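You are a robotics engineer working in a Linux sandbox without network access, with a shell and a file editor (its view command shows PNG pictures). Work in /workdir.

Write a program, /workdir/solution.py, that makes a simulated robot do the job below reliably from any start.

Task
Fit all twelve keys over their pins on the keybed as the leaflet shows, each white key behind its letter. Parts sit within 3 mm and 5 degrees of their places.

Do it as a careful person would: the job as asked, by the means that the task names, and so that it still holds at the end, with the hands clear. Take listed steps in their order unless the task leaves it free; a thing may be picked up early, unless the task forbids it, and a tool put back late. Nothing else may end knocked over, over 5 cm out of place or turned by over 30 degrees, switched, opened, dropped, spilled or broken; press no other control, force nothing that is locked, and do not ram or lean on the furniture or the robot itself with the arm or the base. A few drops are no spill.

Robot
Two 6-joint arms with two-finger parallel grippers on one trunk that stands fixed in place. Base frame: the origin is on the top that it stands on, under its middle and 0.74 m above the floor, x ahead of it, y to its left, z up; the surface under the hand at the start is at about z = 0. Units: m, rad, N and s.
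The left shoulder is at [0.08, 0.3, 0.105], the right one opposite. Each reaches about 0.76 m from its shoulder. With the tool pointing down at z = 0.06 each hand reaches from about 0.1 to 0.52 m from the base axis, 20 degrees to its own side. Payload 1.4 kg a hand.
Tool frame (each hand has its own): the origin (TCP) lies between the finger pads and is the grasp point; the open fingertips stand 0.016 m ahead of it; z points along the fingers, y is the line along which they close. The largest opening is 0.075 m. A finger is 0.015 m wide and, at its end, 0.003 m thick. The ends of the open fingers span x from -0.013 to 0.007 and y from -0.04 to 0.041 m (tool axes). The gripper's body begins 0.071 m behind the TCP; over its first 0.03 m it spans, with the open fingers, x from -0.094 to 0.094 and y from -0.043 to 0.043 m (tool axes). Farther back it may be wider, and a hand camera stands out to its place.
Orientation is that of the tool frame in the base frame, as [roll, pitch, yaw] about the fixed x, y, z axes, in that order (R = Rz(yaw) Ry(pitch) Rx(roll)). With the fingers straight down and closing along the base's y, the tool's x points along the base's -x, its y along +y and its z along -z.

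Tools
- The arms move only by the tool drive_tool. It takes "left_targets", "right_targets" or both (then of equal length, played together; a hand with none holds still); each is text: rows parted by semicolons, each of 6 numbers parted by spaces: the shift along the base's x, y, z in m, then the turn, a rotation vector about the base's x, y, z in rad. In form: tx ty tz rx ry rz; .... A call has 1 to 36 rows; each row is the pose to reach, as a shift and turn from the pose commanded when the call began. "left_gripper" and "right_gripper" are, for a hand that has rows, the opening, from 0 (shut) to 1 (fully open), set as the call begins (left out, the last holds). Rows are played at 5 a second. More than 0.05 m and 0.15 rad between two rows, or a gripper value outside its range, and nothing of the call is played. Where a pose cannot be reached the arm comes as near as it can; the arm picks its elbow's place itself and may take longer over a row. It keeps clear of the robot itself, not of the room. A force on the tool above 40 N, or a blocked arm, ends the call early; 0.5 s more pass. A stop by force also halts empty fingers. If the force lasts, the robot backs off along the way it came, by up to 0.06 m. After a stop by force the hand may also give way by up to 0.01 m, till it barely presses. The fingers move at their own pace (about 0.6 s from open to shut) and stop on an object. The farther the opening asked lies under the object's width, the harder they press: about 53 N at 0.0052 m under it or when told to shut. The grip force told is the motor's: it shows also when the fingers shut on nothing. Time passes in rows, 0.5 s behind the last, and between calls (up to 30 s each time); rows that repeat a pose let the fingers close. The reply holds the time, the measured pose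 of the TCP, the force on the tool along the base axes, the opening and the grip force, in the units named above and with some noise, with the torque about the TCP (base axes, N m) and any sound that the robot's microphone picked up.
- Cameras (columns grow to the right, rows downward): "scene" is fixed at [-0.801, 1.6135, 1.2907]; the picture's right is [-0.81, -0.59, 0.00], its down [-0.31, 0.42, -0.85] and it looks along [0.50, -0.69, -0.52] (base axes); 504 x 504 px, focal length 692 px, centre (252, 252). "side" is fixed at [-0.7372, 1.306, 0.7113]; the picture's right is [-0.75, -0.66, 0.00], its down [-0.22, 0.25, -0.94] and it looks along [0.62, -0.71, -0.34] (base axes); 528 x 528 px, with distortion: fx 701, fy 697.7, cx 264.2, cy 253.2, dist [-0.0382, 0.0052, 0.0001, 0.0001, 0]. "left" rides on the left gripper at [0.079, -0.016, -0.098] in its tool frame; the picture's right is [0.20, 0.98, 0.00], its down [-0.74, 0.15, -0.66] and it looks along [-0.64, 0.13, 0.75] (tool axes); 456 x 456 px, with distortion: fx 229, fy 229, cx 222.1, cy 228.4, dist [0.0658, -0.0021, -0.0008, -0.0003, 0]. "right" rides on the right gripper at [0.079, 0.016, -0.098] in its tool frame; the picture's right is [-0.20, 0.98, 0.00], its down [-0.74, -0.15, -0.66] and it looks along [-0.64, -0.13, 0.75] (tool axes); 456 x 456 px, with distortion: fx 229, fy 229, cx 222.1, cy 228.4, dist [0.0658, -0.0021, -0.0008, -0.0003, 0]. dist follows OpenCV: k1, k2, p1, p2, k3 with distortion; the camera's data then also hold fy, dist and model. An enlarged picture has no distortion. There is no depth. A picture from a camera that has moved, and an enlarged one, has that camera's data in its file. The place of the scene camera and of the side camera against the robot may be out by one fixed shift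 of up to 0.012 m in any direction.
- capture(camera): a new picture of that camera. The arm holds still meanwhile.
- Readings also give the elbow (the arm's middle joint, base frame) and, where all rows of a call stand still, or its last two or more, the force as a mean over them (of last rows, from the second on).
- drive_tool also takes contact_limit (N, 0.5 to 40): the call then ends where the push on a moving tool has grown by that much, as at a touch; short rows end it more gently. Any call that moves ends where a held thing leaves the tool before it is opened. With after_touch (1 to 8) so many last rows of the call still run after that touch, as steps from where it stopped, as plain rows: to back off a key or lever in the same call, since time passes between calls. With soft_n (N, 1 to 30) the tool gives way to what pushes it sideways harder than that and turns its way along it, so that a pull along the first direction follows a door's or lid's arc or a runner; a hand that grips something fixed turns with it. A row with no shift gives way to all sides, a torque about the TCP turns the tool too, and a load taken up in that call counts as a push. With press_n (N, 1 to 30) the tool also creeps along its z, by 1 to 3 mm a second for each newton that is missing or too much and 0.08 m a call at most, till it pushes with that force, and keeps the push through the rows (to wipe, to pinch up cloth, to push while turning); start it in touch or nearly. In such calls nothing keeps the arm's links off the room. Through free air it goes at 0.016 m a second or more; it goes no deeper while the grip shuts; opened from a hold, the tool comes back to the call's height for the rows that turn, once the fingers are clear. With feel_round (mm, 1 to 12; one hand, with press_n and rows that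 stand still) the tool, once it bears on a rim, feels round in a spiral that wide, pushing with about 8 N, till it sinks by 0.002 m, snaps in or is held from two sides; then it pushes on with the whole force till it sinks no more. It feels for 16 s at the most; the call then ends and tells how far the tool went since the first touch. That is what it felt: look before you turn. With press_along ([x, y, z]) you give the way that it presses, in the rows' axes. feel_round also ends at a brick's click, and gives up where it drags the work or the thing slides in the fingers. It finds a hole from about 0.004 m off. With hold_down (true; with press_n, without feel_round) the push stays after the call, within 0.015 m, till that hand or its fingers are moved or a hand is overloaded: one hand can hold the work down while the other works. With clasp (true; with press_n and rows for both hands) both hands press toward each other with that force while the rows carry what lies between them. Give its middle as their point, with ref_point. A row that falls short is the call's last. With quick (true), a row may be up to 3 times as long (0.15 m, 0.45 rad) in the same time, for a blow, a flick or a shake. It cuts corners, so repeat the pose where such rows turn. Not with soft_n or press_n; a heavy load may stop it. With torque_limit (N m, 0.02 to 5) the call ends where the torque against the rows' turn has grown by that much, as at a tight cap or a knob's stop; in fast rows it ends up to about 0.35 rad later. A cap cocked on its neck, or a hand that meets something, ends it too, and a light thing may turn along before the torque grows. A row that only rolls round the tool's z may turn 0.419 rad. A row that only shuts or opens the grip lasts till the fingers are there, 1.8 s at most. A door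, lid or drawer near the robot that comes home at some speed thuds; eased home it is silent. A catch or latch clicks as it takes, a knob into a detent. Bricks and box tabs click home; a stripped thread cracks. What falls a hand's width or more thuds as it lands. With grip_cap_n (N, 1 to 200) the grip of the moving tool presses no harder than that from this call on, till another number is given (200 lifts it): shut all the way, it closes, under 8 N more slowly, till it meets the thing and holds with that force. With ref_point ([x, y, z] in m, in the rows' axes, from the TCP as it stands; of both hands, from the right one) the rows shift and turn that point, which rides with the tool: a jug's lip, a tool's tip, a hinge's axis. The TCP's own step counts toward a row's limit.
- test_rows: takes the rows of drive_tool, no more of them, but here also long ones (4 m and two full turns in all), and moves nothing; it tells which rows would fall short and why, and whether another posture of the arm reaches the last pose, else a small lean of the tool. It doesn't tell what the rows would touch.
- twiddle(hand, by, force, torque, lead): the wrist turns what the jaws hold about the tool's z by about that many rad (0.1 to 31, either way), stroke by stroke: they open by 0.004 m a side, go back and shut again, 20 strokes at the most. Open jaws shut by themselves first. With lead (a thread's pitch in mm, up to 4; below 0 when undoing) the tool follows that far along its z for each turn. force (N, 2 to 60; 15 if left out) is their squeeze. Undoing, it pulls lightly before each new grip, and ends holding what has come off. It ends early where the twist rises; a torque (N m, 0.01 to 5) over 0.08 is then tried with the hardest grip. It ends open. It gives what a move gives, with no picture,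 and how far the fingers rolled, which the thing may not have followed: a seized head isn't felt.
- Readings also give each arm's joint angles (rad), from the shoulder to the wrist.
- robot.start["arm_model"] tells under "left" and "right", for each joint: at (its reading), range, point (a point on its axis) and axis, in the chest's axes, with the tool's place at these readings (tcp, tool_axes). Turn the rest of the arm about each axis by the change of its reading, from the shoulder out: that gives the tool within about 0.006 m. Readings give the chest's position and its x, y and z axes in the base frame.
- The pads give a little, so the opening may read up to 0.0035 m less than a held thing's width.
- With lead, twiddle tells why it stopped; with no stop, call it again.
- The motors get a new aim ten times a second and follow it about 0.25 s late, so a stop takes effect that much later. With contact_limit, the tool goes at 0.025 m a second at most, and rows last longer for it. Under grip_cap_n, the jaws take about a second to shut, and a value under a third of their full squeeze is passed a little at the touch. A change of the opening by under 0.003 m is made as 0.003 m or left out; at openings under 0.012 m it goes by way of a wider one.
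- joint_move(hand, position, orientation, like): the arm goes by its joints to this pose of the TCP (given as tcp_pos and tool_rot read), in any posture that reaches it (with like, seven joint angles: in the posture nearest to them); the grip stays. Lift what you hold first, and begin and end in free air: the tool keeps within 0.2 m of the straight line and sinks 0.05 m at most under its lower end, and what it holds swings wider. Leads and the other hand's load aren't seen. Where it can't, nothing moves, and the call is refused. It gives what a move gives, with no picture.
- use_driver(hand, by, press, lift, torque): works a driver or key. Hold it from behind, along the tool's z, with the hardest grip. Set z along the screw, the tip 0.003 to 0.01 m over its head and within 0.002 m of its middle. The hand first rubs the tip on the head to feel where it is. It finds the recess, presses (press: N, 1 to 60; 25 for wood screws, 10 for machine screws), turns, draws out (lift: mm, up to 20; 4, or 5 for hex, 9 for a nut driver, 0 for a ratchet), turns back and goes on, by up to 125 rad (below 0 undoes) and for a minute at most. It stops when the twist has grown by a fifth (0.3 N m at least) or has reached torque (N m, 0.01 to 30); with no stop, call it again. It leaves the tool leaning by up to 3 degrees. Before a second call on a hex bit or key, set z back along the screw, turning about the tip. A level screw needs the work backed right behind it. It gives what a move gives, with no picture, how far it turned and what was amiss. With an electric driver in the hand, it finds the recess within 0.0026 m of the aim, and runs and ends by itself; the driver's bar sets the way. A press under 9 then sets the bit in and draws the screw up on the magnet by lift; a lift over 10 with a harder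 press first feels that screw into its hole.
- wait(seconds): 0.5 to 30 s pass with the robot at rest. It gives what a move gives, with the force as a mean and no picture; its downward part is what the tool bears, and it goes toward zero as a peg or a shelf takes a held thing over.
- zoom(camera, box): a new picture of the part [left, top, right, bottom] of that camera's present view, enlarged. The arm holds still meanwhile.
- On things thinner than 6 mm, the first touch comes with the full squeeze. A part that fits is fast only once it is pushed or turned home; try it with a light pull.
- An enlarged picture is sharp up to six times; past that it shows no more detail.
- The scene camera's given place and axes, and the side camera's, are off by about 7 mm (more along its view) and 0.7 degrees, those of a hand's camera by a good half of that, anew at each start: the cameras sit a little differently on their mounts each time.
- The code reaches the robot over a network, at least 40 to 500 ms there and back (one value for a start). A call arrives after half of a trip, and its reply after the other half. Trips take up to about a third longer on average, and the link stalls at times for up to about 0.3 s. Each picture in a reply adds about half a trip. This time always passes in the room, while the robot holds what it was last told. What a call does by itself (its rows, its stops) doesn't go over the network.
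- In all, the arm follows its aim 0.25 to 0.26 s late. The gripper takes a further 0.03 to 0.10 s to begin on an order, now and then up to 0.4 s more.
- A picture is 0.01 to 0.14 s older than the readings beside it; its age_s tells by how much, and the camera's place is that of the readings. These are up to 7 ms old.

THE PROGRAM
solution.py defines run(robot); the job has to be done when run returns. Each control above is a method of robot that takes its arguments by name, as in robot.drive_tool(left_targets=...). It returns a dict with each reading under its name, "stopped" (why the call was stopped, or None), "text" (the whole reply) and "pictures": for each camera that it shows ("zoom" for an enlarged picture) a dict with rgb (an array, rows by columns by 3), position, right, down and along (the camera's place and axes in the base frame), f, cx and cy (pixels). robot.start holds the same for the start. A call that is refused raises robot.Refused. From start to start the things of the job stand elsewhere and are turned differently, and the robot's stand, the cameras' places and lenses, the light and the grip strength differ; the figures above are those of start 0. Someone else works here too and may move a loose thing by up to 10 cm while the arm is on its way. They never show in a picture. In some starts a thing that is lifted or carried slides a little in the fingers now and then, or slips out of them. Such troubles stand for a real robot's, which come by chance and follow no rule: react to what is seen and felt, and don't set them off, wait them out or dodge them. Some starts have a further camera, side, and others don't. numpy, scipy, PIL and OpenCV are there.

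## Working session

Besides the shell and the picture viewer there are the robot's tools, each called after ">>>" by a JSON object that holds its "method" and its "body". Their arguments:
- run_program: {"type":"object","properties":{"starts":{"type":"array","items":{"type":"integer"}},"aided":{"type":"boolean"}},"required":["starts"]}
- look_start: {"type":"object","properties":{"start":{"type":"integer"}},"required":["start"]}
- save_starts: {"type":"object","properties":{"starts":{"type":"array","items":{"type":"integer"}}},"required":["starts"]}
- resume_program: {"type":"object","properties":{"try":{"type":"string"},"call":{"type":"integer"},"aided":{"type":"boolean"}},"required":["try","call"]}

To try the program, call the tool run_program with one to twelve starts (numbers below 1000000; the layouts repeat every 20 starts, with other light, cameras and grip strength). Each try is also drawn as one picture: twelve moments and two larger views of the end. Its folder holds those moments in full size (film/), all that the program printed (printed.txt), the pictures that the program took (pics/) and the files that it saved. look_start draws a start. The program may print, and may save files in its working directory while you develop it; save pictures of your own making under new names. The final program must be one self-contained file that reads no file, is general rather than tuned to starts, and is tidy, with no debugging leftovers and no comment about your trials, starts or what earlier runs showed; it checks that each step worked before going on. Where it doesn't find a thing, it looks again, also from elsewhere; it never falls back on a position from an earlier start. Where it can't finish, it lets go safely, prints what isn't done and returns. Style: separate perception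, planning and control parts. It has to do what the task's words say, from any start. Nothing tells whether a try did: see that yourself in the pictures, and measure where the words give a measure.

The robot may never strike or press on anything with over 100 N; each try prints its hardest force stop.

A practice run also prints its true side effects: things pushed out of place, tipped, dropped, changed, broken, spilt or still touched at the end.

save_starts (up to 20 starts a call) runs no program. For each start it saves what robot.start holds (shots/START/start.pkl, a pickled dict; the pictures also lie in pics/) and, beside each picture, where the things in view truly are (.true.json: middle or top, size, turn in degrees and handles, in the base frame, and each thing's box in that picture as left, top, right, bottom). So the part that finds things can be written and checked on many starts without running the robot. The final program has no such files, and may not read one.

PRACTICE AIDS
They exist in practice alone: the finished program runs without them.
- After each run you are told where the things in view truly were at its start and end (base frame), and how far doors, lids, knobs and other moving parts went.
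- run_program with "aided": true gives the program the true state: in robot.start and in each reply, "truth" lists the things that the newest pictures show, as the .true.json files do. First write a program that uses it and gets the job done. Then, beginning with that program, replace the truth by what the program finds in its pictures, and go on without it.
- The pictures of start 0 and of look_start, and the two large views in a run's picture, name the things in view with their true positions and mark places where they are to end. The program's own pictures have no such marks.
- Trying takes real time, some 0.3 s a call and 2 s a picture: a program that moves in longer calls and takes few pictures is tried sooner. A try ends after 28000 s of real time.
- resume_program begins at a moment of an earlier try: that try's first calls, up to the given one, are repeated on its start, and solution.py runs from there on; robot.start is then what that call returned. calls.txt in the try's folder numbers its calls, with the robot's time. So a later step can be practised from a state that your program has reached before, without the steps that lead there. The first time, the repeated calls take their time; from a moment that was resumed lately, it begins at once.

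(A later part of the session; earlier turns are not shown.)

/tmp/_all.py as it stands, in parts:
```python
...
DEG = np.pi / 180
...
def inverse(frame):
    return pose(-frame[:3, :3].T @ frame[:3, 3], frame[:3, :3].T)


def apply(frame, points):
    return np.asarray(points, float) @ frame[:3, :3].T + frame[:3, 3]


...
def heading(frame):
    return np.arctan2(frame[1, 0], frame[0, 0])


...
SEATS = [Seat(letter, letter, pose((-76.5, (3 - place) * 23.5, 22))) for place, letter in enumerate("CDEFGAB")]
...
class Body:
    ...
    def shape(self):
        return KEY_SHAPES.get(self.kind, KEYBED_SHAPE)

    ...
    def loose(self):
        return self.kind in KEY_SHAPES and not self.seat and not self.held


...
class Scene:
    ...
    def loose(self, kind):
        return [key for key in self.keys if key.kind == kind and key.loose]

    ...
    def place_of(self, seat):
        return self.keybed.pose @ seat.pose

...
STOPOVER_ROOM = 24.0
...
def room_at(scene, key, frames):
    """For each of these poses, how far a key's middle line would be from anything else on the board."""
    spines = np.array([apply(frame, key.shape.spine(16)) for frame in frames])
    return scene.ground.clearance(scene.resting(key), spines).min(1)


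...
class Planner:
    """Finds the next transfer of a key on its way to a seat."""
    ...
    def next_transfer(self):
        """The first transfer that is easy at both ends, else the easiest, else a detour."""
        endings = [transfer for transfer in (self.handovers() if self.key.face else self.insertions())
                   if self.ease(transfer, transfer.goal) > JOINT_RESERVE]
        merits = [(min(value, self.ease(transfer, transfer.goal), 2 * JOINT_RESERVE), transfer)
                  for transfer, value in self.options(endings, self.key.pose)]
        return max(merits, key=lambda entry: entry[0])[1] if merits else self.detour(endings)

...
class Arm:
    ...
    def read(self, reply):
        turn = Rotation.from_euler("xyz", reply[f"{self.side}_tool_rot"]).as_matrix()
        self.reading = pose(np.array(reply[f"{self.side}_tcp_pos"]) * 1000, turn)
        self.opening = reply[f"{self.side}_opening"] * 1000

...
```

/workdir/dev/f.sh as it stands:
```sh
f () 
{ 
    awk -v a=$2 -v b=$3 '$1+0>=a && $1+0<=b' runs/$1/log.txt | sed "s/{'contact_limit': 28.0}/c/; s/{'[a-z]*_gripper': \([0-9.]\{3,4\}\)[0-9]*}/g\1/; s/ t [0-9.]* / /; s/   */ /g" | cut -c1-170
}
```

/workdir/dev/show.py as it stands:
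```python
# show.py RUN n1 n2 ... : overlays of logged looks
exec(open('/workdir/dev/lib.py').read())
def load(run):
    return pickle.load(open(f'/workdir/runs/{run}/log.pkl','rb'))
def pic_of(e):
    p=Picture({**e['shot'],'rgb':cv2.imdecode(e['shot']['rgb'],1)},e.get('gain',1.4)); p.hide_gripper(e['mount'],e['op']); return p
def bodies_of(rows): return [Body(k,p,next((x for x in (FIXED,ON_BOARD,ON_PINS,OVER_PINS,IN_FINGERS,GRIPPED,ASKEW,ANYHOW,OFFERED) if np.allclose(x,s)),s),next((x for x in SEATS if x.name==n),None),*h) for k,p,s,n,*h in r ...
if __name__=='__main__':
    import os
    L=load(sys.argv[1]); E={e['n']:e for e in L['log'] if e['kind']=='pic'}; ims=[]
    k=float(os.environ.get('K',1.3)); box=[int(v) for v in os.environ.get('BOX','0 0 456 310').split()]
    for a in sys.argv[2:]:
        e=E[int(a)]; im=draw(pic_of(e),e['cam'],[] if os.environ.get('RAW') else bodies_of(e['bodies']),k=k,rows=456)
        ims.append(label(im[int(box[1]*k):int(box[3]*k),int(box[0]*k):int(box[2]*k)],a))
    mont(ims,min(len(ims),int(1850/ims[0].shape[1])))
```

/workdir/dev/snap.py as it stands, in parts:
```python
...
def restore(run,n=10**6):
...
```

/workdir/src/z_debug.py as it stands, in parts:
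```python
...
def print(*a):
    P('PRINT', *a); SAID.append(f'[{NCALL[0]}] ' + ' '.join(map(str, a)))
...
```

```bash
cd /workdir; export OMP_NUM_THREADS=1 OPENBLAS_NUM_THREADS=1; K=1.3 python dev/show.py 027_start890126 81 83 87 95 103 131; source dev/f.sh; f 027_start890126 50 70;  f 027_start890126 228 262
```

```text
 50 drive l 5 (-1.3 0.5 -1.1 -0.3 -0.0 -0.1) c F (2 0 -1) op 11.4 
 51 look l 2.4s (0.1 -0.5 -0.3 0.0 -0.0 0.0) ke:209/0.99 *C:83/0.99 hand (-73.0 -4.7 -17.2 -0.1 8.2 -0.1)
 51 at (-0.3 0.1 23.2) (-0.3 0.3 22.9)
 51 ALIGN left (300 131 22) 13.7 (300 131 45)
 52 drive l 5 (-0.4 -0.1 -9.0 -0.1 -0.1 -0.0) c F (2 0 1) op 11.4 
 53 look l 2.2s (-0.4 -0.2 -0.3 -0.0 -0.2 0.0) ke:206/0.98 *C:83/0.96 hand (-73.0 -4.7 -17.2 -0.1 8.2 -0.1)
 53 at (-1.0 -0.0 14.7) (-1.0 0.2 14.7)
 54 drive l 7 (0.2 0.2 -13.4 -0.1 -0.0 -0.0) c F (5 -3 4) op 11.4 
 55 look l 2.1s (-0.1 -0.8 0.2 0.1 0.0 -0.0) ke:217/0.99 *C:82/0.99 hand (-73.0 -4.6 -17.2 -0.1 8.2 -0.1)
 55 at (-0.1 -0.1 4.1) (-0.2 0.2 4.4)
 55 RELEASE left 8.0
 56 drive l 4 (0.0 0.0 0.0 0.0 0.0 0.0) g0.25 F (0 0 1) op 19.4 
 57 drive l 3 (-0.1 -0.7 16.0 0.1 -0.1 -0.0) F (-1 1 -1) op 19.4 
 58 look l 2.7s (0.0 0.3 -0.1 -0.2 -0.1 0.0) ke:407/1.00 C:200/0.99 
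 58 holes off C (-0.18 0.22 -0.06) (-0.18 0.18 -0.11) 200/99% 
 58 FILL D
 58 PLAN 20.7s right face 0 station 66 bite 10.0 pitch 32 play 20 stopover 
 59 drive l 2 (-0.2 -1.0 1.6 -0.1 0.1 -0.0) F (0 1 -1) op 19.4 
 60 drive l 12 (-50.7 197.8 56.6 0.3 7.1 -2.3) F (-2 -1 -2) op 19.4 
 60 PICK right D(338 -187 10) 
 60 REACH_ROUND right D(338 -187 10) 
 61 drive r 22 (32.7 102.5 -62.1 17.9 -26.0 91.5) {'right_gripper': np.float64(0.42933333333333334)} F (1 -1 1) op 31.9 
 62 look r 2.3s (1.9 -2.2 0.7 0.2 -0.4 -0.4) ke:272/0.99 D:215/0.99 
 63 drive r 10 (-4.2 25.1 -32.8 0.3 0.5 0.5) c F (-0 -1 1) op 31.9 
 64 look r 1.6s (-0.2 -0.6 0.1 -0.1 0.0 0.1) ke:105/0.85 C:23/0.50 D:206/0.98 
 65 drive r 2 (-1.0 0.6 -0.8 -0.0 0.1 0.0) c F (-0 -2 1) op 31.9 
 66 look r 2.1s (-0.0 -0.7 0.1 -0.0 -0.0 0.1) ke:104/0.82 C:22/0.52 D:207/0.96 
 67 drive r 2 (-0.4 0.2 -0.8 -0.1 0.1 -0.1) c F (-0 -1 1) op 31.9 
 68 look r 2.6s (-0.1 -0.8 0.2 0.0 0.0 0.1) ke:101/0.78 C:23/0.38 D:206/0.95 
 69 drive r 4 (0.0 0.0 0.0 0.0 0.0 0.0) g0.0 F (1 -1 1) op 11.2 
 70 drive r 7 (-0.2 -0.1 42.8 0.0 0.1 0.0) F (-1 -1 -2) op 11.2 
 228 drive l 3 (-0.8 2.0 -0.6 0.5 0.2 0.0) F (-2 -0 -1) op 32.5 
 229 look l 2.2s (-0.6 -0.5 0.0 0.0 -0.0 -0.1) ke:291/0.99 D:215/0.99 
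 230 drive l 9 (5.0 2.7 -35.9 0.2 0.1 -0.0) c F (-2 1 21) op 32.1 
 231 look l 2.4s (-0.1 -0.0 1.5 -0.1 -0.1 0.0) ke:249/0.99 D:203/0.99 
 232 drive l 4 (1.4 1.4 -11.6 0.8 0.3 0.2) c F (-3 3 27) op 31.9 
 233 look l 2.3s (0.3 0.4 2.4 -0.2 -0.5 0.2) ke:248/0.99 D:204/0.99 
 234 drive l 4 (0.7 1.2 -12.5 1.2 0.4 0.1) c F (-6 6 35) op 31.9 
 235 look l 2.3s (0.8 -0.3 1.7 -0.2 -0.4 0.0) ke:247/0.99 D:203/0.99 
 236 drive l 4 (0.2 1.7 -12.0 1.1 0.4 0.2) c F (0 0 3) op 32.5 stopped in row 2 (left hand): the force on the tool passed its limit at 40 N (the readings are from after t
 236 PRINT Key D: the fingers met something beside the key.
 236 FILL E
 236 PLAN 0.2s left face 0 station 66 bite 10.0 pitch 8 play 20 
 236 PICK left E(206 305 10) 
 236 REACH_ROUND left E(206 305 10) 
 237 drive l 2 (-0.0 0.0 7.3 0.0 0.0 0.0) F (-3 2 -0) op 32.5 
 238 drive l 2 (-0.7 0.1 2.4 0.0 0.2 -0.0) F (-1 1 -0) op 32.5 
 239 drive l 31 (-59.4 148.5 -7.8 3.3 -6.0 -104.0) {'left_gripper': np.float64(0.42933333333333334)} F (2 0 0) op 32.5 
 240 look l 2.0s (1.0 -0.4 -7.0 0.1 -0.5 -0.0) ke:30/0.75 E:218/0.99 
 241 drive l 6 (-3.4 -6.3 -23.2 -0.1 1.1 0.0) c F (-0 0 1) op 32.5 
 242 look l 1.9s (-0.8 -0.6 0.2 -0.1 0.1 0.1) E:191/0.99 
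 243 drive l 4 (0.0 0.0 0.0 0.0 0.0 0.0) g0.0 F (1 0 0) op 11.4 
 244 drive l 7 (0.1 0.4 41.9 -0.0 -0.2 -0.0) F (0 -0 -1) op 11.4 
 245 look l 2.4s (-0.5 -0.7 0.3 0.0 -0.2 0.1) ke:113/0.96 *E:107/0.99 hand (-71.1 5.3 -16.5 0.0 8.5 -0.2)
 245 INSERT left E
 246 drive l 2 (-1.0 -0.5 1.5 -0.1 0.3 0.1) F (-1 0 -2) op 11.4 
 247 drive l 29 (161.7 -247.1 11.4 -1.6 3.2 89.7) F (-2 2 -2) op 11.4 
 248 look l 1.9s (0.4 -0.2 0.8 0.2 0.3 0.0) ke:457/0.92 C:183/0.69 *E:109/0.99 hand (-71.1 5.6 -16.6 -0.1 8.5 -0.2)
 248 at (-1.2 -0.0 29.9) (-1.2 -0.0 29.4)
 248 ALIGN left (302 84 22) 23.0 (301 84 52)
 249 drive l 4 (-0.0 -0.2 -6.9 -0.0 -0.3 0.0) c F (1 -0 -0) op 11.4 
 250 look l 2.2s (-0.2 -0.3 -0.0 -0.0 -0.1 0.0) ke:454/0.94 *E:109/0.99 hand (-71.1 5.6 -16.6 -0.1 8.5 -0.3)
 250 at (-0.0 -0.6 24.2) (-0.0 -0.8 24.2)
 250 ALIGN left (302 84 22) 13.7 (302 83 46)
 251 drive l 5 (-0.3 0.1 -9.6 0.0 -0.0 0.1) c F (1 0 1) op 11.4 
 252 look l 2.9s (-0.1 -0.6 -0.2 0.0 -0.1 0.1) ke:431/0.94 C:165/0.70 *E:108/0.99 hand (-71.1 5.6 -16.6 -0.1 8.5 -0.3)
 252 at (-0.4 -0.0 12.4) (-0.4 0.6 12.6)
 253 drive l 7 (-0.2 -0.1 -14.9 -0.1 0.1 -0.1) c F (0 -0 1) op 11.4 
 254 look l 2.5s (-0.1 -0.3 0.2 -0.0 -0.1 0.0) ke:414/0.92 *E:108/0.99 hand (-71.1 5.7 -16.6 -0.1 8.5 -0.3)
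 254 at (0.1 -0.5 0.3) (0.1 0.1 1.3)
 254 RELEASE left 8.0
 255 drive l 4 (0.0 0.0 0.0 0.0 0.0 0.0) g0.25 F (-1 0 -1) op 19.4 
 256 drive l 4 (0.1 -0.5 20.1 -0.1 -0.2 0.1) F (-6 4 -2) op 19.4 
 257 look l 2.0s (-0.6 -0.4 -0.2 -0.1 -0.1 -0.0) ke:620/0.95 E:188/0.99 C:161/0.70 
 257 holes off E (0.14 0.02 -0.05) (0.15 0.22 -0.04) 188/98% 
 257 FILL F
 257 PLAN 0.2s right face 0 station 66 bite 5.0 pitch 20 play 20 
 258 drive l 15 (-48.4 254.0 56.5 0.7 7.7 -2.6) F (1 -2 0) op 19.4 
 258 PICK right F(448 -183 10) 
 258 REACH_ROUND right F(448 -183 10) 
 259 drive r 22 (133.3 119.4 -60.1 8.9 -16.3 92.5) {'right_gripper': np.float64(0.42933333333333334)} F (-2 -0 1) op 32.1 
 260 look r 1.5s (-0.3 0.6 5.7 0.1 0.3 -0.6) ke:212/0.98 F:218/0.99 
 261 drive r 9 (-0.7 11.3 -33.3 0.0 -0.2 0.7) c F (0 -1 1) op 32.1 
 262 look r 1.8s (-0.6 0.1 0.2 -0.1 0.0 0.1) ke:106/0.95 F:217/0.99 
```

View /workdir/pics/m.png

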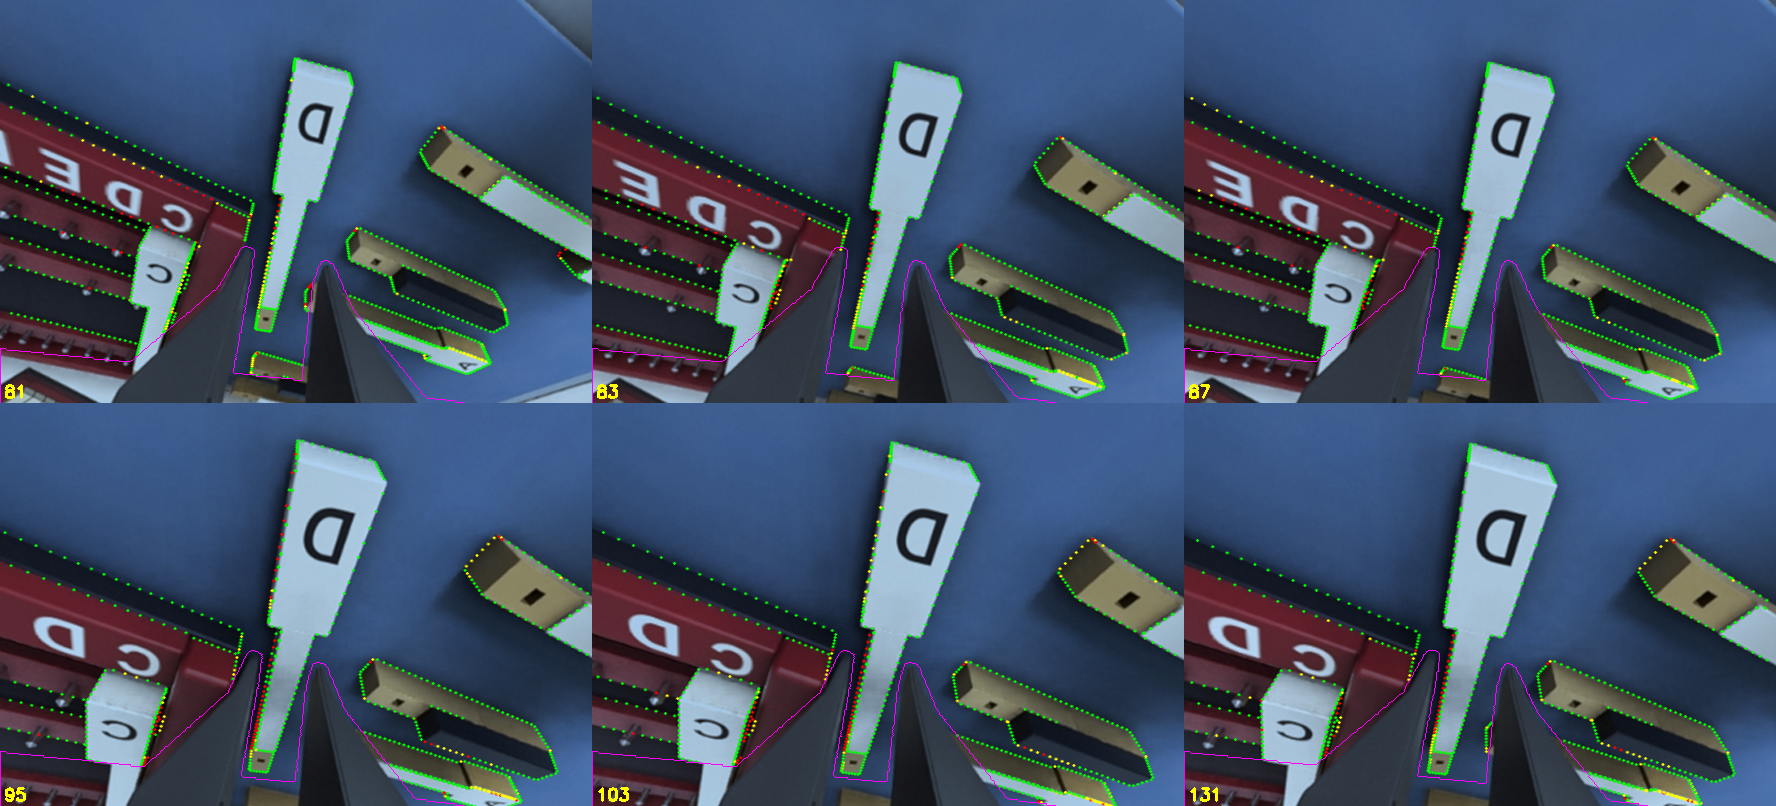

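```bash
cd /workdir; grep -n "class Body" -A62 src/b_see.py; grep -n "^def room" -A16 src/b_see.py; grep -n "def clearance" -B30 -A14 src/b_see.py
```

```text
18:class Body:
19-    """The keybed or a key. A held key's pose is in the frame of its hand's camera, with the face toward the hand."""
20-    kind: str
21-    pose: np.ndarray
22-    slack: np.ndarray
23-    seat: Seat = None
24-    held: bool = False
25-    face: int = 0
26-
27-    @property
28-    def shape(self):
29-        return KEY_SHAPES.get(self.kind, KEYBED_SHAPE)
30-
31-    @property
32-    def centre(self):
33-        return apply(self.pose, self.shape.centre)
34-
35-    @property
36-    def covariance(self):
37-        turn = adjoint(rolled(-self.face))
38-        return turn @ self.slack @ turn.T
39-
40-    @property
41-    def flat_pose(self):
42-        """The pose in which it would rest on the board at its place."""
43-        return flat(*self.centre[:2], heading(self.pose)) @ self.shape.rest(self.face)
44-
45-    @property
46-    def loose(self):
47-        return self.kind in KEY_SHAPES and not self.seat and not self.held
48-
49-
50-def cast(shapes, poses, origins, directions):
51-    """For each ray: how far along it a shape is met, which one that is (-1: none), and the block and its paint."""
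52-    origins, directions = np.broadcast_arrays(origins, directions)
53-    count = len(origins)
54-    distance, which, block, paint = np.full(count, np.inf), np.full(count, -1), np.full(count, 0), np.full(count, BOARD)
55-    for index, (shape, frame) in enumerate(zip(shapes, poses)):
56-        reach, part = shape.cast(apply(inverse(frame), origins), directions @ frame[:3, :3])
57-        near = reach < distance
58-        distance[near], which[near], block[near], paint[near] = reach[near], index, part[near], shape.paint[part[near]]
59-    return distance, which, block, paint
60-
61-
62-def room(bodies, points, direction=(0.0, 0.0, -1.0)):
63-    """How far each point can go this way till it meets one of the bodies or the board; below 0 if it is past that."""
64-    origins = points - 100 * np.array(direction)
65-    distance = cast([body.shape for body in bodies], [body.pose for body in bodies], origins, direction)[0]
66-    return np.minimum(distance - 100, points[:, 2] / -direction[2])
67-
68-
69-def finger_outlines(opening):
70-    return [(FINGER + (0, opening / 2, 0)) * (1, side, 1) for side in (1, -1)]
71-
72-
73-class Picture:
74-    """A picture from a hand camera, with its colours balanced on the board. Points are given in the camera's frame."""
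75-
76-    def __init__(self, shot, usual_gain=1.4):
77-        rgb = np.array(shot["rgb"], np.float32)
78-        board = rgb[(rgb[..., 2] > 1.4 * rgb[..., 0]) & (rgb[..., 2] > 60)]
79-        self.gain = COLOURS[BOARD] / np.median(board, axis=0) if len(board) > 5000 else usual_gain
80-        self.rgb = rgb * np.float32(self.gain)
62:def room(bodies, points, direction=(0.0, 0.0, -1.0)):
63-    """How far each point can go this way till it meets one of the bodies or the board; below 0 if it is past that."""
64-    origins = points - 100 * np.array(direction)
65-    distance = cast([body.shape for body in bodies], [body.pose for body in bodies], origins, direction)[0]
66-    return np.minimum(distance - 100, points[:, 2] / -direction[2])
67-
68-
69-def finger_outlines(opening):
70-    return [(FINGER + (0, opening / 2, 0)) * (1, side, 1) for side in (1, -1)]
71-
72-
73-class Picture:
74-    """A picture from a hand camera, with its colours balanced on the board. Points are given in the camera's frame."""
75-
76-    def __init__(self, shot, usual_gain=1.4):
77-        rgb = np.array(shot["rgb"], np.float32)
78-        board = rgb[(rgb[..., 2] > 1.4 * rgb[..., 0]) & (rgb[..., 2] > 60)]
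646-
647-    def correct(self, seen):
648-        """Take over what a match says about the camera whose pose was last predicted."""
649-        for _ in range(3):
650-            camera, slopes = self.linearised()
651-            expected = slopes @ self.covariance @ slopes.T
652-            gain = self.covariance @ slopes.T @ np.linalg.inv(expected)
653-            self.state = self.state + gain @ to_twist(inverse(camera) @ seen.camera)
654-        self.covariance -= gain @ (expected - seen.covariance) @ gain.T
655-        self.anchored = True
656-
657-
658-class Ground:
659-    """A map of where the board has been seen to be bare, and where something unknown has been seen on it."""
660-    CELL, ORIGIN = 3.0, np.array([0.0, -660.0])
661-
662-    def __init__(self):
663-        self.cells = np.insert(np.moveaxis(np.mgrid[:220, :440], 0, -1) * self.CELL + self.ORIGIN, 2, 0, axis=2)
664-        self.paint = np.full(self.cells.shape[:2], UNSEEN)
665-
666-    def update(self, picture, seen):
667-        covered = widened(expected_paints(picture, seen.camera, seen.fixed()) != BOARD, 5)
668-        near = np.linalg.norm(self.cells - seen.camera[:3, 3], axis=2) < 2 * seen.camera[2, 3]
669-        points = apply(inverse(seen.camera), self.cells[near])
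670-        paint = picture.lookup(np.where(covered, UNSEEN, picture.paints), points, UNSEEN)
671-        self.paint[near] = np.where(np.isin(paint, (BOARD, WOOD, IVORY)), paint, self.paint[near])
672-
673-    def index(self, points):
674-        return np.rint((points[..., :2] - self.ORIGIN) / self.CELL).astype(int).clip(0, np.array(self.paint.shape) - 1)
675-
676:    def clearance(self, bodies, points):
677-        """How far these points are from the bodies and from wherever else the board isn't known to be bare."""
678-        unknown = widened(~widened(self.paint == BOARD, 6), 6)
679-        taken = np.uint8(unknown | widened(~widened(~np.isin(self.paint, (WOOD, IVORY)), 1), 1))
680-        for body in bodies:
681-            for corners in apply(body.pose, body.shape.corners).reshape(-1, 8, 3):
682-                cv2.fillConvexPoly(taken, cv2.convexHull(np.int32(self.index(corners)[:, ::-1])), 1)
683-        distance = cv2.distanceTransform(1 - taken, cv2.DIST_L2, 5) * self.CELL
684-        return distance[tuple(np.moveaxis(self.index(points), -1, 0))]
685-
686-
687-class Scene:
688-    """Where the keybed and the keys are believed to be."""
689-
690-    def __init__(self):
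```

```bash
cd /workdir; cat src/z_debug.py; cat dev/snap.py | head -50; cat exp/e10.py
```

```text
# ---- debug ----
import sys, pickle, time, traceback, copy
LOG = []; SAID = []; T0 = [0.0]; NCALL = [0]
def _f(v, n=1): return '(' + ' '.join(f'{x:.{n}f}' for x in np.ravel(v)) + ')'
def _d(t): return _f(np.asarray(t) * [1, 1, 1, 1 / DEG, 1 / DEG, 1 / DEG])
def P(*a): LOG.append(dict(kind='text', text=' '.join(str(x) for x in a), n=NCALL[0]))
_print = print
def print(*a):
    P('PRINT', *a); SAID.append(f'[{NCALL[0]}] ' + ' '.join(map(str, a)))
class Spy:
    def __init__(s, r): s.r = r; s.start = r.start; s.Refused = r.Refused; s.last = None
    def __getattr__(s, name):
        def call(**k):
            NCALL[0] += 1; rep = getattr(s.r, name)(**k); s.last = rep
            if name == 'drive_tool':
                h = 'left' if 'left_targets' in k else 'right'; rows = k[h + '_targets'].split(';')
                odd = [str(v)[:90] for kk, v in rep.items() if 'reach' in kk or 'sound' in kk or 'hear' in kk]
                P('   drive', h[0], len(rows), _d(np.array(rows[-1].split(), float) * [1000, 1000, 1000, 1, 1, 1]), {kk: v for kk, v in k.items() if 'targets' not in kk} or '', 'F', _f(rep[h + '_wrist_force'], 0), 'op', round(rep[h + '_opening'] * 1000, 1), 't', rep['time_s'], rep['stopped'] or '', odd or '')
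            return rep
        return call
_look = Arm.look
def look(s, focus=(), templates=()):
    before = list(s.scene.keys); s0 = s.scene.resting() + [s.load] * bool(s.load); pred = s.tool @ s.mount; t = time.time(); prior = [copy.copy(b) for b in s.scene.resting() + [s.load] * bool(s.load)]; cal = copy.deepcopy(s.calibration)
    m = _look(s, focus, templates); explore = bool(templates)
    shot = s.robot.last['pictures'][s.side]
    bodies = [replace(b, pose=m.poses[b]) for b in m.poses]
    LOG.append(dict(kind='pic', gain=s.gain, n=NCALL[0], side=s.side, shot={**shot, 'rgb': cv2.imencode('.png', np.asarray(shot['rgb']))[1]}, mount=s.mount, op=s.opening, cam=m.camera, angles=s.angles,
                    cal=(cal.state, cal.covariance, cal.last_angles, cal.anchored), truth=s.robot.last.get('truth'), focus=[i for i, b in enumerate(s0) if b in focus], ntemp=len(templates),
                    prior=[(b.kind, b.pose, b.slack, b.seat and b.seat.name, b.held, b.face) for b in prior], bodies=[(b.kind, b.pose, b.slack, b.seat and b.seat.name, b.held, b.face) for b in bodies]))
    P('  look', s.side[0], '%.1fs' % (time.time() - t), _d(difference(m.camera, pred)), ' '.join('%s%s:%d/%.2f' % ('*' if b.held else '' if b in before or b.kind == 'keybed' else '+', b.kind[:2] + ('^%d' % b.face) * bool(b.face), m.evidence[b], m.support[b]) for b in m.support if m.evidence[b] > 20 and (b.held or b in focus or b not in before or m.support[b] < .7 or explore)),
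      ('GONE ' + str([k.kind for k in before if k not in s.scene.keys])) * any(k not in s.scene.keys for k in before),
      '' if s.calibration.anchored else 'UNANCHORED', '' if m.evidence else 'EMPTY', ('hand ' + _d(to_twist(inverse(POINTING_DOWN) @ s.mount @ m.poses[s.load]))) if s.load and s.load in m.poses else '')
    return m
Arm.look = look
_he = hole_errors
_ih = is_home
def is_home(m, k):
    r = _ih(m, k)
    if k in m.support and (not r or sys._getframe(1).f_code.co_name != 'inspect'): e = _he(k.kind, m.poses[k], k.pose); P('    holes off', k.seat.name.replace(' sharp', '#'), _f(-e[0], 2), _f(-e[1], 2), '%d/%d%%' % (m.evidence[k], 100 * m.support[k]), '' if r else 'NOT HOME')
    return r
_wl = Arm.watch_load
def watch_load(arm):
    before, tight = arm.load.pose, arm.load.slack is GRIPPED; m = _wl(arm); d = _he(arm.load.kind, before, arm.load.pose)
    if np.abs(d).max() > (1.5 if tight else 4.5): print('slid' if tight else 'gripped', arm.load.kind, _f(d))
    return m
Arm.watch_load = watch_load
_sl = Arm.sight_load
def sight_load(arm, *a):
    f = _sl(arm, *a)
    near = min(SEATS, key=lambda x: np.linalg.norm(arm.scene.place_of(x)[:3, 3] - f[:3, 3])); e = -_he(arm.load.kind, f, arm.scene.place_of(near))
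    if np.abs(e[:, :2]).max() < 10: P('    at', _f(e[0], 1), _f(e[1], 1))
    return f
Arm.sight_load = sight_load
_nt = Planner.next_transfer
def next_transfer(s):
    t = time.time(); r = _nt(s); g = r.grasp
    P('PLAN %.1fs' % (time.time() - t), r.side, 'face', g.face, 'station', g.station, 'bite %.1f' % g.bite, 'pitch', g.pitch, 'rev' * g.reverse, 'play', g.play, 'stopover' * r.is_stopover, 'handover' * bool(r.taker))
    return r
Planner.next_transfer = next_transfer
def _trace(cls, name):
    f = getattr(cls, name)
    def g(s, *a, **k):
        P(name.upper(), getattr(s, 'side', ''), *[x.side if isinstance(x, Arm) else x.name if isinstance(x, Seat) else x.kind + _f(x.centre, 0) if isinstance(x, Body) else _f(x[:3, 3], 0) if isinstance(x, np.ndarray) and x.ndim == 2 else '' if isinstance(x, (list, Grasp)) else _f(x, 0) if isinstance(x, np.ndarray) else x for x in a]); r = f(s, *a, **k); return r
    setattr(cls, name, g)
for _n in 'go_and_see anchor fill verify inspect search finish'.split(): _trace(Job, _n)
for _n in 'pick lay_down insert align release press put_away hand_over reach_round'.split(): _trace(Arm, _n)
def _rows(B): return [(b.kind, b.pose, b.slack, b.seat and b.seat.name, b.held, b.face) for b in B]
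def snapshot(job):
    LOG.append(dict(kind='snap', n=NCALL[0], bodies=_rows([job.scene.keybed] + job.scene.keys), ground=job.scene.ground.paint.astype(np.uint8),
                    arms={k: copy.deepcopy({**{a: v for a, v in vars(arm).items() if isinstance(v, (np.ndarray, float))}, 'cal': {a: v for a, v in vars(arm.calibration).items() if a != 'chain'}}) for k, arm in job.arms.items()}))
_fill = Job.fill
def fill(s, *a):
    snapshot(s); return _fill(s, *a)
Job.fill = fill
_work = Job.work
def work(s):
    try: _work(s)
    except Exception as x: P(traceback.format_exc()); print("CRASH", repr(x)); raise
Job.work = work
_run = run
def run(robot):
    try: _run(Spy(robot))
    except Exception as x: P(traceback.format_exc()); print("CRASH", repr(x))
    finally:
        pickle.dump(dict(log=LOG, start={k: v for k, v in robot.start.items()}), open('log.pkl', 'wb'))
        open('log.txt', 'w').write('\n'.join(f"{e['n']:4d} {e['text']}" for e in LOG if e['kind'] == 'text'))
        _print(len(SAID) - 1, 'messages', *[x[:70] for x in SAID[:-1] if 'DROP' not in x][:3 * (len(SAID) < 6)], *SAID[-1:])
exec(open('/workdir/dev/show.py').read().split("if __name__")[0])
def restore(run,n=10**6):
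    L=load(run); s=[e for e in L['log'] if e['kind']=='snap' and e['n']<=n][-1]
    sc=Scene(); B=bodies_of(s['bodies']); sc.keybed=B[0]; sc.keys=B[1:]; C={}
    if isinstance(s['ground'],np.ndarray) and s['ground'].shape==sc.ground.paint.shape: sc.ground.paint=s['ground'].astype(int)
    else:
        for e in L['log']:
            if e['kind']=='pic' and e['n']<=s['n'] and e['bodies']:
                bs=bodies_of(e['bodies']); sc.ground.update(pic_of(e),Match(e['cam'],None,{b:b.pose for b in bs}))
    for k,a in s['arms'].items():
        C[k]=Calibration(Chain(L['start'],k),a['mount']); vars(C[k]).update(a['cal'])
    return sc,C,s

# experiment: let go of some keys while they hover over their pins, to practise the recovery
RNG = [None]; DROPPED = []; SEAT = [None]
_fill1 = Job.fill
def fill(s, seat):
    SEAT[0] = seat; return _fill1(s, seat)
Job.fill = fill
_align1 = Arm.align
def align(s, place, height, frame):
    RNG[0] = RNG[0] or np.random.default_rng(int(np.asarray(s.robot.start['pictures']['left']['rgb']).sum()))
    if height < HOVER and SEAT[0] not in DROPPED:
        DROPPED.append(SEAT[0])
        if RNG[0].random() < (0.7 if s.load.kind == BLACK else 0.2):
            key = s.load; f = s.tool @ s.carried[1]; print('DROP', key.kind, _f(apply(f, key.shape.centre), 0)); s.load = None
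            s.play([s.command] * 3, s.opening + 6); s.load = key
            s.play([raised(s.command, 5), raised(s.command, 10)] + [raised(s.command, 12)] * 3, 0)
    return _align1(s, place, height, frame)
Arm.align = align
_trace(Job, 'check_seat')
```

```bash
cd /workdir; export OMP_NUM_THREADS=1 OPENBLAS_NUM_THREADS=1; grep -H "PLAN.*stopover" runs/02[0-7]_*/log.txt | cut -c1-150 | awk '{print $1,$2,$4,$5,$9,$11,$13,$14,$15,$16}' | head -70; cat dev/show.py | head -30
```

```text
runs/020_start201/log.txt: 58 44.9s right 66 10.0 8 rev play 20
runs/020_start201/log.txt: 290 19.4s right 45 10.0 8 play 20 stopover
runs/020_start201/log.txt: 363 4.0s right 45 10.0 26 play 20 stopover
runs/020_start202/log.txt: 58 7.8s right 66 10.0 8 play 20 stopover
runs/020_start202/log.txt: 264 12.1s right 45 10.0 8 play 20 stopover
runs/020_start203/log.txt: 58 32.1s right 66 10.0 8 rev play 20
runs/020_start204/log.txt: 56 4.0s right 66 10.0 8 play 20 stopover
runs/020_start204/log.txt: 295 26.8s right 45 10.0 8 play 20 stopover
runs/020_start204/log.txt: 313 1.8s right 45 10.0 8 play 20 stopover
runs/020_start205/log.txt: 56 33.2s right 66 10.0 8 play 20 stopover
runs/020_start205/log.txt: 72 22.8s right 66 10.0 8 play 20 stopover
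runs/020_start206/log.txt: 60 27.5s right 66 10.0 8 play 20 stopover
runs/020_start207/log.txt: 64 15.9s right 66 10.0 8 play 20 stopover
runs/020_start208/log.txt: 59 13.3s right 66 10.0 8 play 20 stopover
runs/020_start208/log.txt: 73 5.6s right 66 10.0 8 play 20 stopover
runs/020_start208/log.txt: 91 17.1s right 66 10.0 8 play 20 stopover
runs/020_start208/log.txt: 107 7.9s right 66 10.0 8 play 20 stopover
runs/020_start208/log.txt: 125 6.9s right 66 10.0 8 play 20 stopover
runs/020_start208/log.txt: 141 7.2s right 66 10.0 8 play 20 stopover
runs/020_start209/log.txt: 56 8.5s right 66 10.0 8 rev play 20
runs/020_start210/log.txt: 54 40.0s right 66 10.0 8 rev play 20
runs/020_start211/log.txt: 54 36.9s right 66 10.0 8 rev play 20
runs/020_start220/log.txt: 62 16.3s right 66 10.0 14 play 20 stopover
runs/020_start220/log.txt: 122 21.6s right 66 10.0 14 play 20 stopover
runs/020_start220/log.txt: 289 3.4s right 45 10.0 8 play 20 stopover
runs/020_start220/log.txt: 332 3.4s right 45 10.0 8 play 20 stopover
runs/020_start220/log.txt: 376 2.9s right 45 10.0 26 play 20 stopover
runs/021_start221/log.txt: 58 18.2s right 66 10.0 8 rev play 20
runs/021_start221/log.txt: 282 8.7s right 45 10.0 8 play 20 stopover
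runs/021_start221/log.txt: 394 2.4s right 45 10.0 26 play 20 stopover
runs/021_start222/log.txt: 61 8.1s right 66 10.0 8 play 20 stopover
runs/021_start222/log.txt: 281 4.2s right 45 10.0 8 play 20 stopover
runs/021_start222/log.txt: 349 1.2s right 45 10.0 26 play 20 stopover
runs/021_start223/log.txt: 57 9.2s right 66 10.0 8 play 20 stopover
runs/021_start223/log.txt: 74 8.9s right 66 10.0 8 play 20 stopover
runs/021_start223/log.txt: 294 6.7s right 45 10.0 8 play 20 stopover
runs/021_start240/log.txt: 58 8.1s right 66 10.0 8 play 20 stopover
runs/021_start240/log.txt: 118 10.7s right 66 10.0 8 play 20 stopover
runs/021_start240/log.txt: 136 9.7s right 66 10.0 8 play 20 stopover
runs/021_start240/log.txt: 317 9.2s right 45 10.0 8 play 20 stopover
runs/021_start240/log.txt: 359 2.3s right 45 10.0 8 play 20 stopover
runs/021_start240/log.txt: 397 4.9s right 45 10.0 26 play 20 stopover
runs/022_start221/log.txt: 64 7.1s right 66 10.0 8 rev play 20
runs/022_start221/log.txt: 279 4.8s right 45 10.0 8 play 20 stopover
runs/022_start221/log.txt: 344 1.2s right 45 10.0 26 play 20 stopover
runs/022_start223/log.txt: 56 2.4s right 66 10.0 8 play 20 stopover
runs/022_start223/log.txt: 72 5.7s right 66 10.0 8 play 20 stopover
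runs/022_start223/log.txt: 88 6.3s right 66 10.0 8 play 20 stopover
runs/022_start223/log.txt: 106 6.0s right 66 10.0 8 play 20 stopover
runs/022_start223/log.txt: 124 5.6s right 66 10.0 8 play 20 stopover
runs/022_start223/log.txt: 144 6.4s right 66 10.0 8 play 20 stopover
runs/022_start223/log.txt: 159 5.5s right 66 10.0 8 play 20 stopover
runs/022_start223/log.txt: 174 6.2s right 66 10.0 8 play 20 stopover
runs/022_start223/log.txt: 192 6.0s right 66 10.0 8 play 20 stopover
runs/022_start223/log.txt: 210 6.0s right 66 10.0 8 play 20 stopover
runs/022_start223/log.txt: 228 6.4s right 66 10.0 8 play 20 stopover
runs/022_start223/log.txt: 248 7.3s right 66 10.0 8 play 20 stopover
runs/022_start224/log.txt: 58 2.9s right 66 10.0 8 play 20 stopover
runs/022_start224/log.txt: 280 3.9s right 45 10.0 8 play 20 stopover
runs/022_start225/log.txt: 60 4.2s right 66 10.0 8 play 20 stopover
runs/023_start221/log.txt: 56 5.7s right 66 10.0 8 rev play 20
runs/023_start221/log.txt: 322 7.9s right 45 10.0 8 play 20 stopover
runs/023_start221/log.txt: 460 1.6s right 45 10.0 26 play 20 stopover
runs/023_start223/log.txt: 55 6.2s right 66 10.0 8 rev play 20
runs/023_start223/log.txt: 331 2.5s left 45 7.0 8 play 20 stopover
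runs/023_start223/log.txt: 376 8.1s right 45 10.0 8 play 20 stopover
runs/023_start226/log.txt: 62 6.6s right 66 10.0 8 rev play 20
runs/023_start260/log.txt: 58 5.4s right 66 10.0 14 play 20 stopover
runs/023_start260/log.txt: 127 8.4s right 66 10.0 14 play 20 stopover
runs/023_start260/log.txt: 306 7.4s right 45 10.0 8 play 20 stopover
# show.py RUN n1 n2 ... : overlays of logged looks
exec(open('/workdir/dev/lib.py').read())
def load(run):
    return pickle.load(open(f'/workdir/runs/{run}/log.pkl','rb'))
def pic_of(e):
    p=Picture({**e['shot'],'rgb':cv2.imdecode(e['shot']['rgb'],1)},e.get('gain',1.4)); p.hide_gripper(e['mount'],e['op']); return p
def bodies_of(rows): return [Body(k,p,next((x for x in (FIXED,ON_BOARD,ON_PINS,OVER_PINS,IN_FINGERS,GRIPPED,ASKEW,ANYHOW,OFFERED) if np.allclose(x,s)),s),next((x for x in SEATS if x.name==n),None),*h) for k,p,s,n,*h in rows]
if __name__=='__main__':
    import os
    L=load(sys.argv[1]); E={e['n']:e for e in L['log'] if e['kind']=='pic'}; ims=[]
    k=float(os.environ.get('K',1.3)); box=[int(v) for v in os.environ.get('BOX','0 0 456 310').split()]
    for a in sys.argv[2:]:
        e=E[int(a)]; im=draw(pic_of(e),e['cam'],[] if os.environ.get('RAW') else bodies_of(e['bodies']),k=k,rows=456)
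        ims.append(label(im[int(box[1]*k):int(box[3]*k),int(box[0]*k):int(box[2]*k)],a))
    mont(ims,min(len(ims),int(1850/ims[0].shape[1])))
```

```bash
cd /workdir; export OMP_NUM_THREADS=1 OPENBLAS_NUM_THREADS=1; cat dev/lib.py | head -20; cat > dev/t40.py <<'EOF'
# t40 RUN... : redo stopover plans from snapshots; print room and onward play
exec(open('/workdir/dev/snap.py').read())
import time,re,os
if os.environ.get('ROOM'): STOPOVER_ROOM=float(os.environ['ROOM'])
for run in sys.argv[1:]:
    L=load(run); ev=L['log']; name=None; first=False
    for e in ev:
        if e['kind']=='text' and e['text'].startswith('FILL'): name=e['text'].split(None,1)[1].strip(); first=True
        if e['kind']=='text' and e['text'].startswith('PLAN'):
            if first and 'stopover' in e['text']:
                sc,C,s=restore(run,e['n']); seat=next(x for x in SEATS if x.name==name)
                ks=sc.loose(seat.kind)
                if ks and s['n']==e['n']:
                    key=min(ks,key=lambda k:np.linalg.norm(k.centre-sc.place_of(seat)[:3,3]))
                    t=time.time(); pl=Planner(sc,C,key,seat)
                    try:
                        tr=pl.next_transfer(); dt=time.time()-t
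                        if tr.is_stopover:
                            rm=room_at(sc,key,[tr.goal])[0]; key.pose=tr.goal; t2=Planner(sc,C,key,seat).next_transfer()
                            loc=inverse(sc.keybed.pose)@tr.goal
                            print(run[4:],name,'%.1fs'%dt,tr.side,tr.grasp.station,tr.grasp.pitch,'rev'*tr.grasp.reverse,'play',tr.grasp.play,'->',np.round(apply(loc,key.shape.centre)[:2]),round(heading(loc)/DEG),'room %.0f'%rm,'then',t2.side,t2.grasp.play,'AGAIN'*t2.is_stopover,flush=True)
                        else: print(run[4:],name,'direct')
                    except Setback as x: print(run[4:],name,'STUCK',x,flush=True)
            first=False
EOF
ls runs | grep ^027_ | head -6 > /tmp/r1; ls runs | grep ^027_ | tail -6 > /tmp/r2; (timeout 550 python dev/t40.py $(cat /tmp/r1) > /tmp/o1 2>&1 &  timeout 550 python dev/t40.py $(cat /tmp/r2) > /tmp/o2 2>&1; wait); cat /tmp/o1 /tmp/o2
```

```text
import pickle,sys,time,glob
src=''.join(open(f).read() for f in sorted(glob.glob('/workdir/src/[a-y]_*.py')))
open('/tmp/_all.py','w').write(src)
exec(compile(src,'/tmp/_all.py','exec'))
np.set_printoptions(precision=2,suppress=True,linewidth=220)
def toolpose(r,h): return pose(np.array(r[h+'_tcp_pos'])*1000,Rotation.from_euler('xyz',r[h+'_tool_rot']).as_matrix())
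def campose(d): return pose(np.array(d['position'])*1000,Rotation.from_matrix(np.array([d['right'],d['down'],d['along']]).T).as_matrix())
def degs(t): return t*[1,1,1,1/DEG,1/DEG,1/DEG]
def draw(pic,camera,bodies,poses=None,k=2,rows=340):
    im=cv2.resize((pic.rgb*.85).clip(0,255).astype(np.uint8)[:,:,::-1],None,fx=k,fy=k,interpolation=cv2.INTER_CUBIC)
    if bodies:
        P=[(poses or {}).get(b,b.pose) for b in bodies]; P=[p if b.held else inverse(camera)@p for b,p in zip(bodies,P)]
        o,l,t,w,_e,c,_=expected_edges(pic,[b.shape for b in bodies],P,len(P))
        if len(o):
            pts=np.array([apply(P[i],x) for i,x in zip(o,l)]); e=pic.find_edges(pts,t,w,c,2); m=e.misses(pts)
            for q,r in zip(pic.project(pts),m): cv2.circle(im,tuple((((q+.5)*k-.5)*16).astype(int)),int(10*min(k,3.5)),(0,255,0) if abs(r)<.5 else (0,255,255) if abs(r)<1.2 else (0,0,255),-1,cv2.LINE_AA,4)
    cs,_=cv2.findContours(cv2.resize(np.uint8(pic.hidden),None,fx=k,fy=k),cv2.RETR_LIST,cv2.CHAIN_APPROX_NONE); cv2.drawContours(im,cs,-1,(255,0,255),1)
    return im[:int(rows*k)]
def mont(ims,cols,path='/workdir/pics/m.png'):
    ims=list(ims); ims+=[ims[0]*0]*(-len(ims)%cols)
start123480 D 8.6s right 66 14  play 20 -> [-160.   50.] 75 room 33 then left 20 
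start123480 F 9.8s right 66 14  play 20 -> [-150.   50.] 75 room 33 then left 20 
start123480 F sharp 8.1s right 45 8  play 20 -> [-110. -140.] -15 room 33 then left 20 
start123480 G sharp 2.1s right 45 8  play 20 -> [ -20. -150.] 0 room 42 then left 20 
start123480 A sharp 1.9s right 45 26  play 20 -> [ -10. -150.] 0 room 42 then left 20 
start234561 D 6.0s right 66 8 rev play 20 -> [-140.    0.] -90 room 36 then left 20 
start234561 F sharp 6.2s right 45 8  play 20 -> [-140. -110.] -60 room 36 then left 20 
start234561 A sharp 1.5s right 45 26  play 20 -> [-160.   -0.] 75 room 42 then right 20 
start345679 D 5.6s right 66 8 rev play 20 -> [-140.    0.] -90 room 35 then left 20 
start456782 D 7.0s right 66 8 rev play 20 -> [-140.    0.] -90 room 36 then left 20 
start456782 F sharp 4.1s right 45 8  play 20 -> [-100. -140.] -15 room 34 then left 20 
start456782 A sharp 1.5s right 45 26  play 20 -> [-160.    0.] 75 room 39 then right 20 
start567900 D 6.9s right 66 14  play 20 -> [-150.   50.] 75 room 35 then left 20 
start567900 F 9.2s right 66 14  play 20 -> [-150.   50.] 75 room 35 then left 20 
start567900 F sharp 4.7s right 45 8  play 20 -> [-110. -140.] -15 room 34 then left 20 
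start567900 G sharp 1.9s right 45 8  play 20 -> [   0. -150.] 0 room 42 then left 20 
start567900 A sharp 1.7s right 45 32  play 20 -> [ -70. -140.] 0 room 36 then left 20 
start678913 D 4.8s right 66 8 rev play 20 -> [-140.    0.] -90 room 34 then left 20 
start71260 D 7.2s right 66 14  play 20 -> [-160.   50.] 75 room 33 then left 20 
start71260 F 10.0s right 66 14  play 20 -> [-160.   50.] 75 room 36 then left 20 
start71260 F sharp 5.7s right 45 8  play 20 -> [-100. -140.] -15 room 34 then left 20 
start71260 G sharp 2.0s right 45 8  play 20 -> [  10. -150.] 0 room 42 then left 20 
start71260 A sharp 2.0s right 45 26  play 20 -> [ -70. -140.] 0 room 36 then left 20 
start789021 D 8.1s right 66 8 rev play 20 -> [-140.    0.] -90 room 36 then left 20 
start789021 F sharp 4.8s right 45 8  play 20 -> [-100. -140.] -15 room 35 then left 20 
start789021 A sharp 1.5s right 45 26  play 20 -> [-160.    0.] 75 room 42 then right 20 
start83341 D 7.5s right 66 8 rev play 20 -> [-140.    0.] -90 room 36 then left 20 
start83341 F sharp 5.2s right 45 8  play 20 -> [-100. -150.] -30 room 38 then left 20 
start83341 A sharp 1.8s right 45 32  play 20 -> [-160.    0.] 75 room 39 then right 20 
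start890126 D 7.6s right 66 32  play 20 -> [-90. 130.] 15 room 25 then left 20 
start90417 D 6.2s right 66 8 rev play 20 -> [-140.   -0.] -90 room 36 then left 20 
start90417 F sharp 5.1s right 45 8  play 20 -> [-100. -140.] -15 room 34 then left 20 
start987654 D 6.4s right 66 8 rev play 20 -> [-150.  -40.] -90 room 34 then left 20 
start987654 F sharp 4.5s right 45 8  play 20 -> [-100. -140.] -15 room 34 then left 20 
start987654 A sharp 1.5s right 45 26  play 20 -> [-160.    0.] 75 room 39 then right 20 
```

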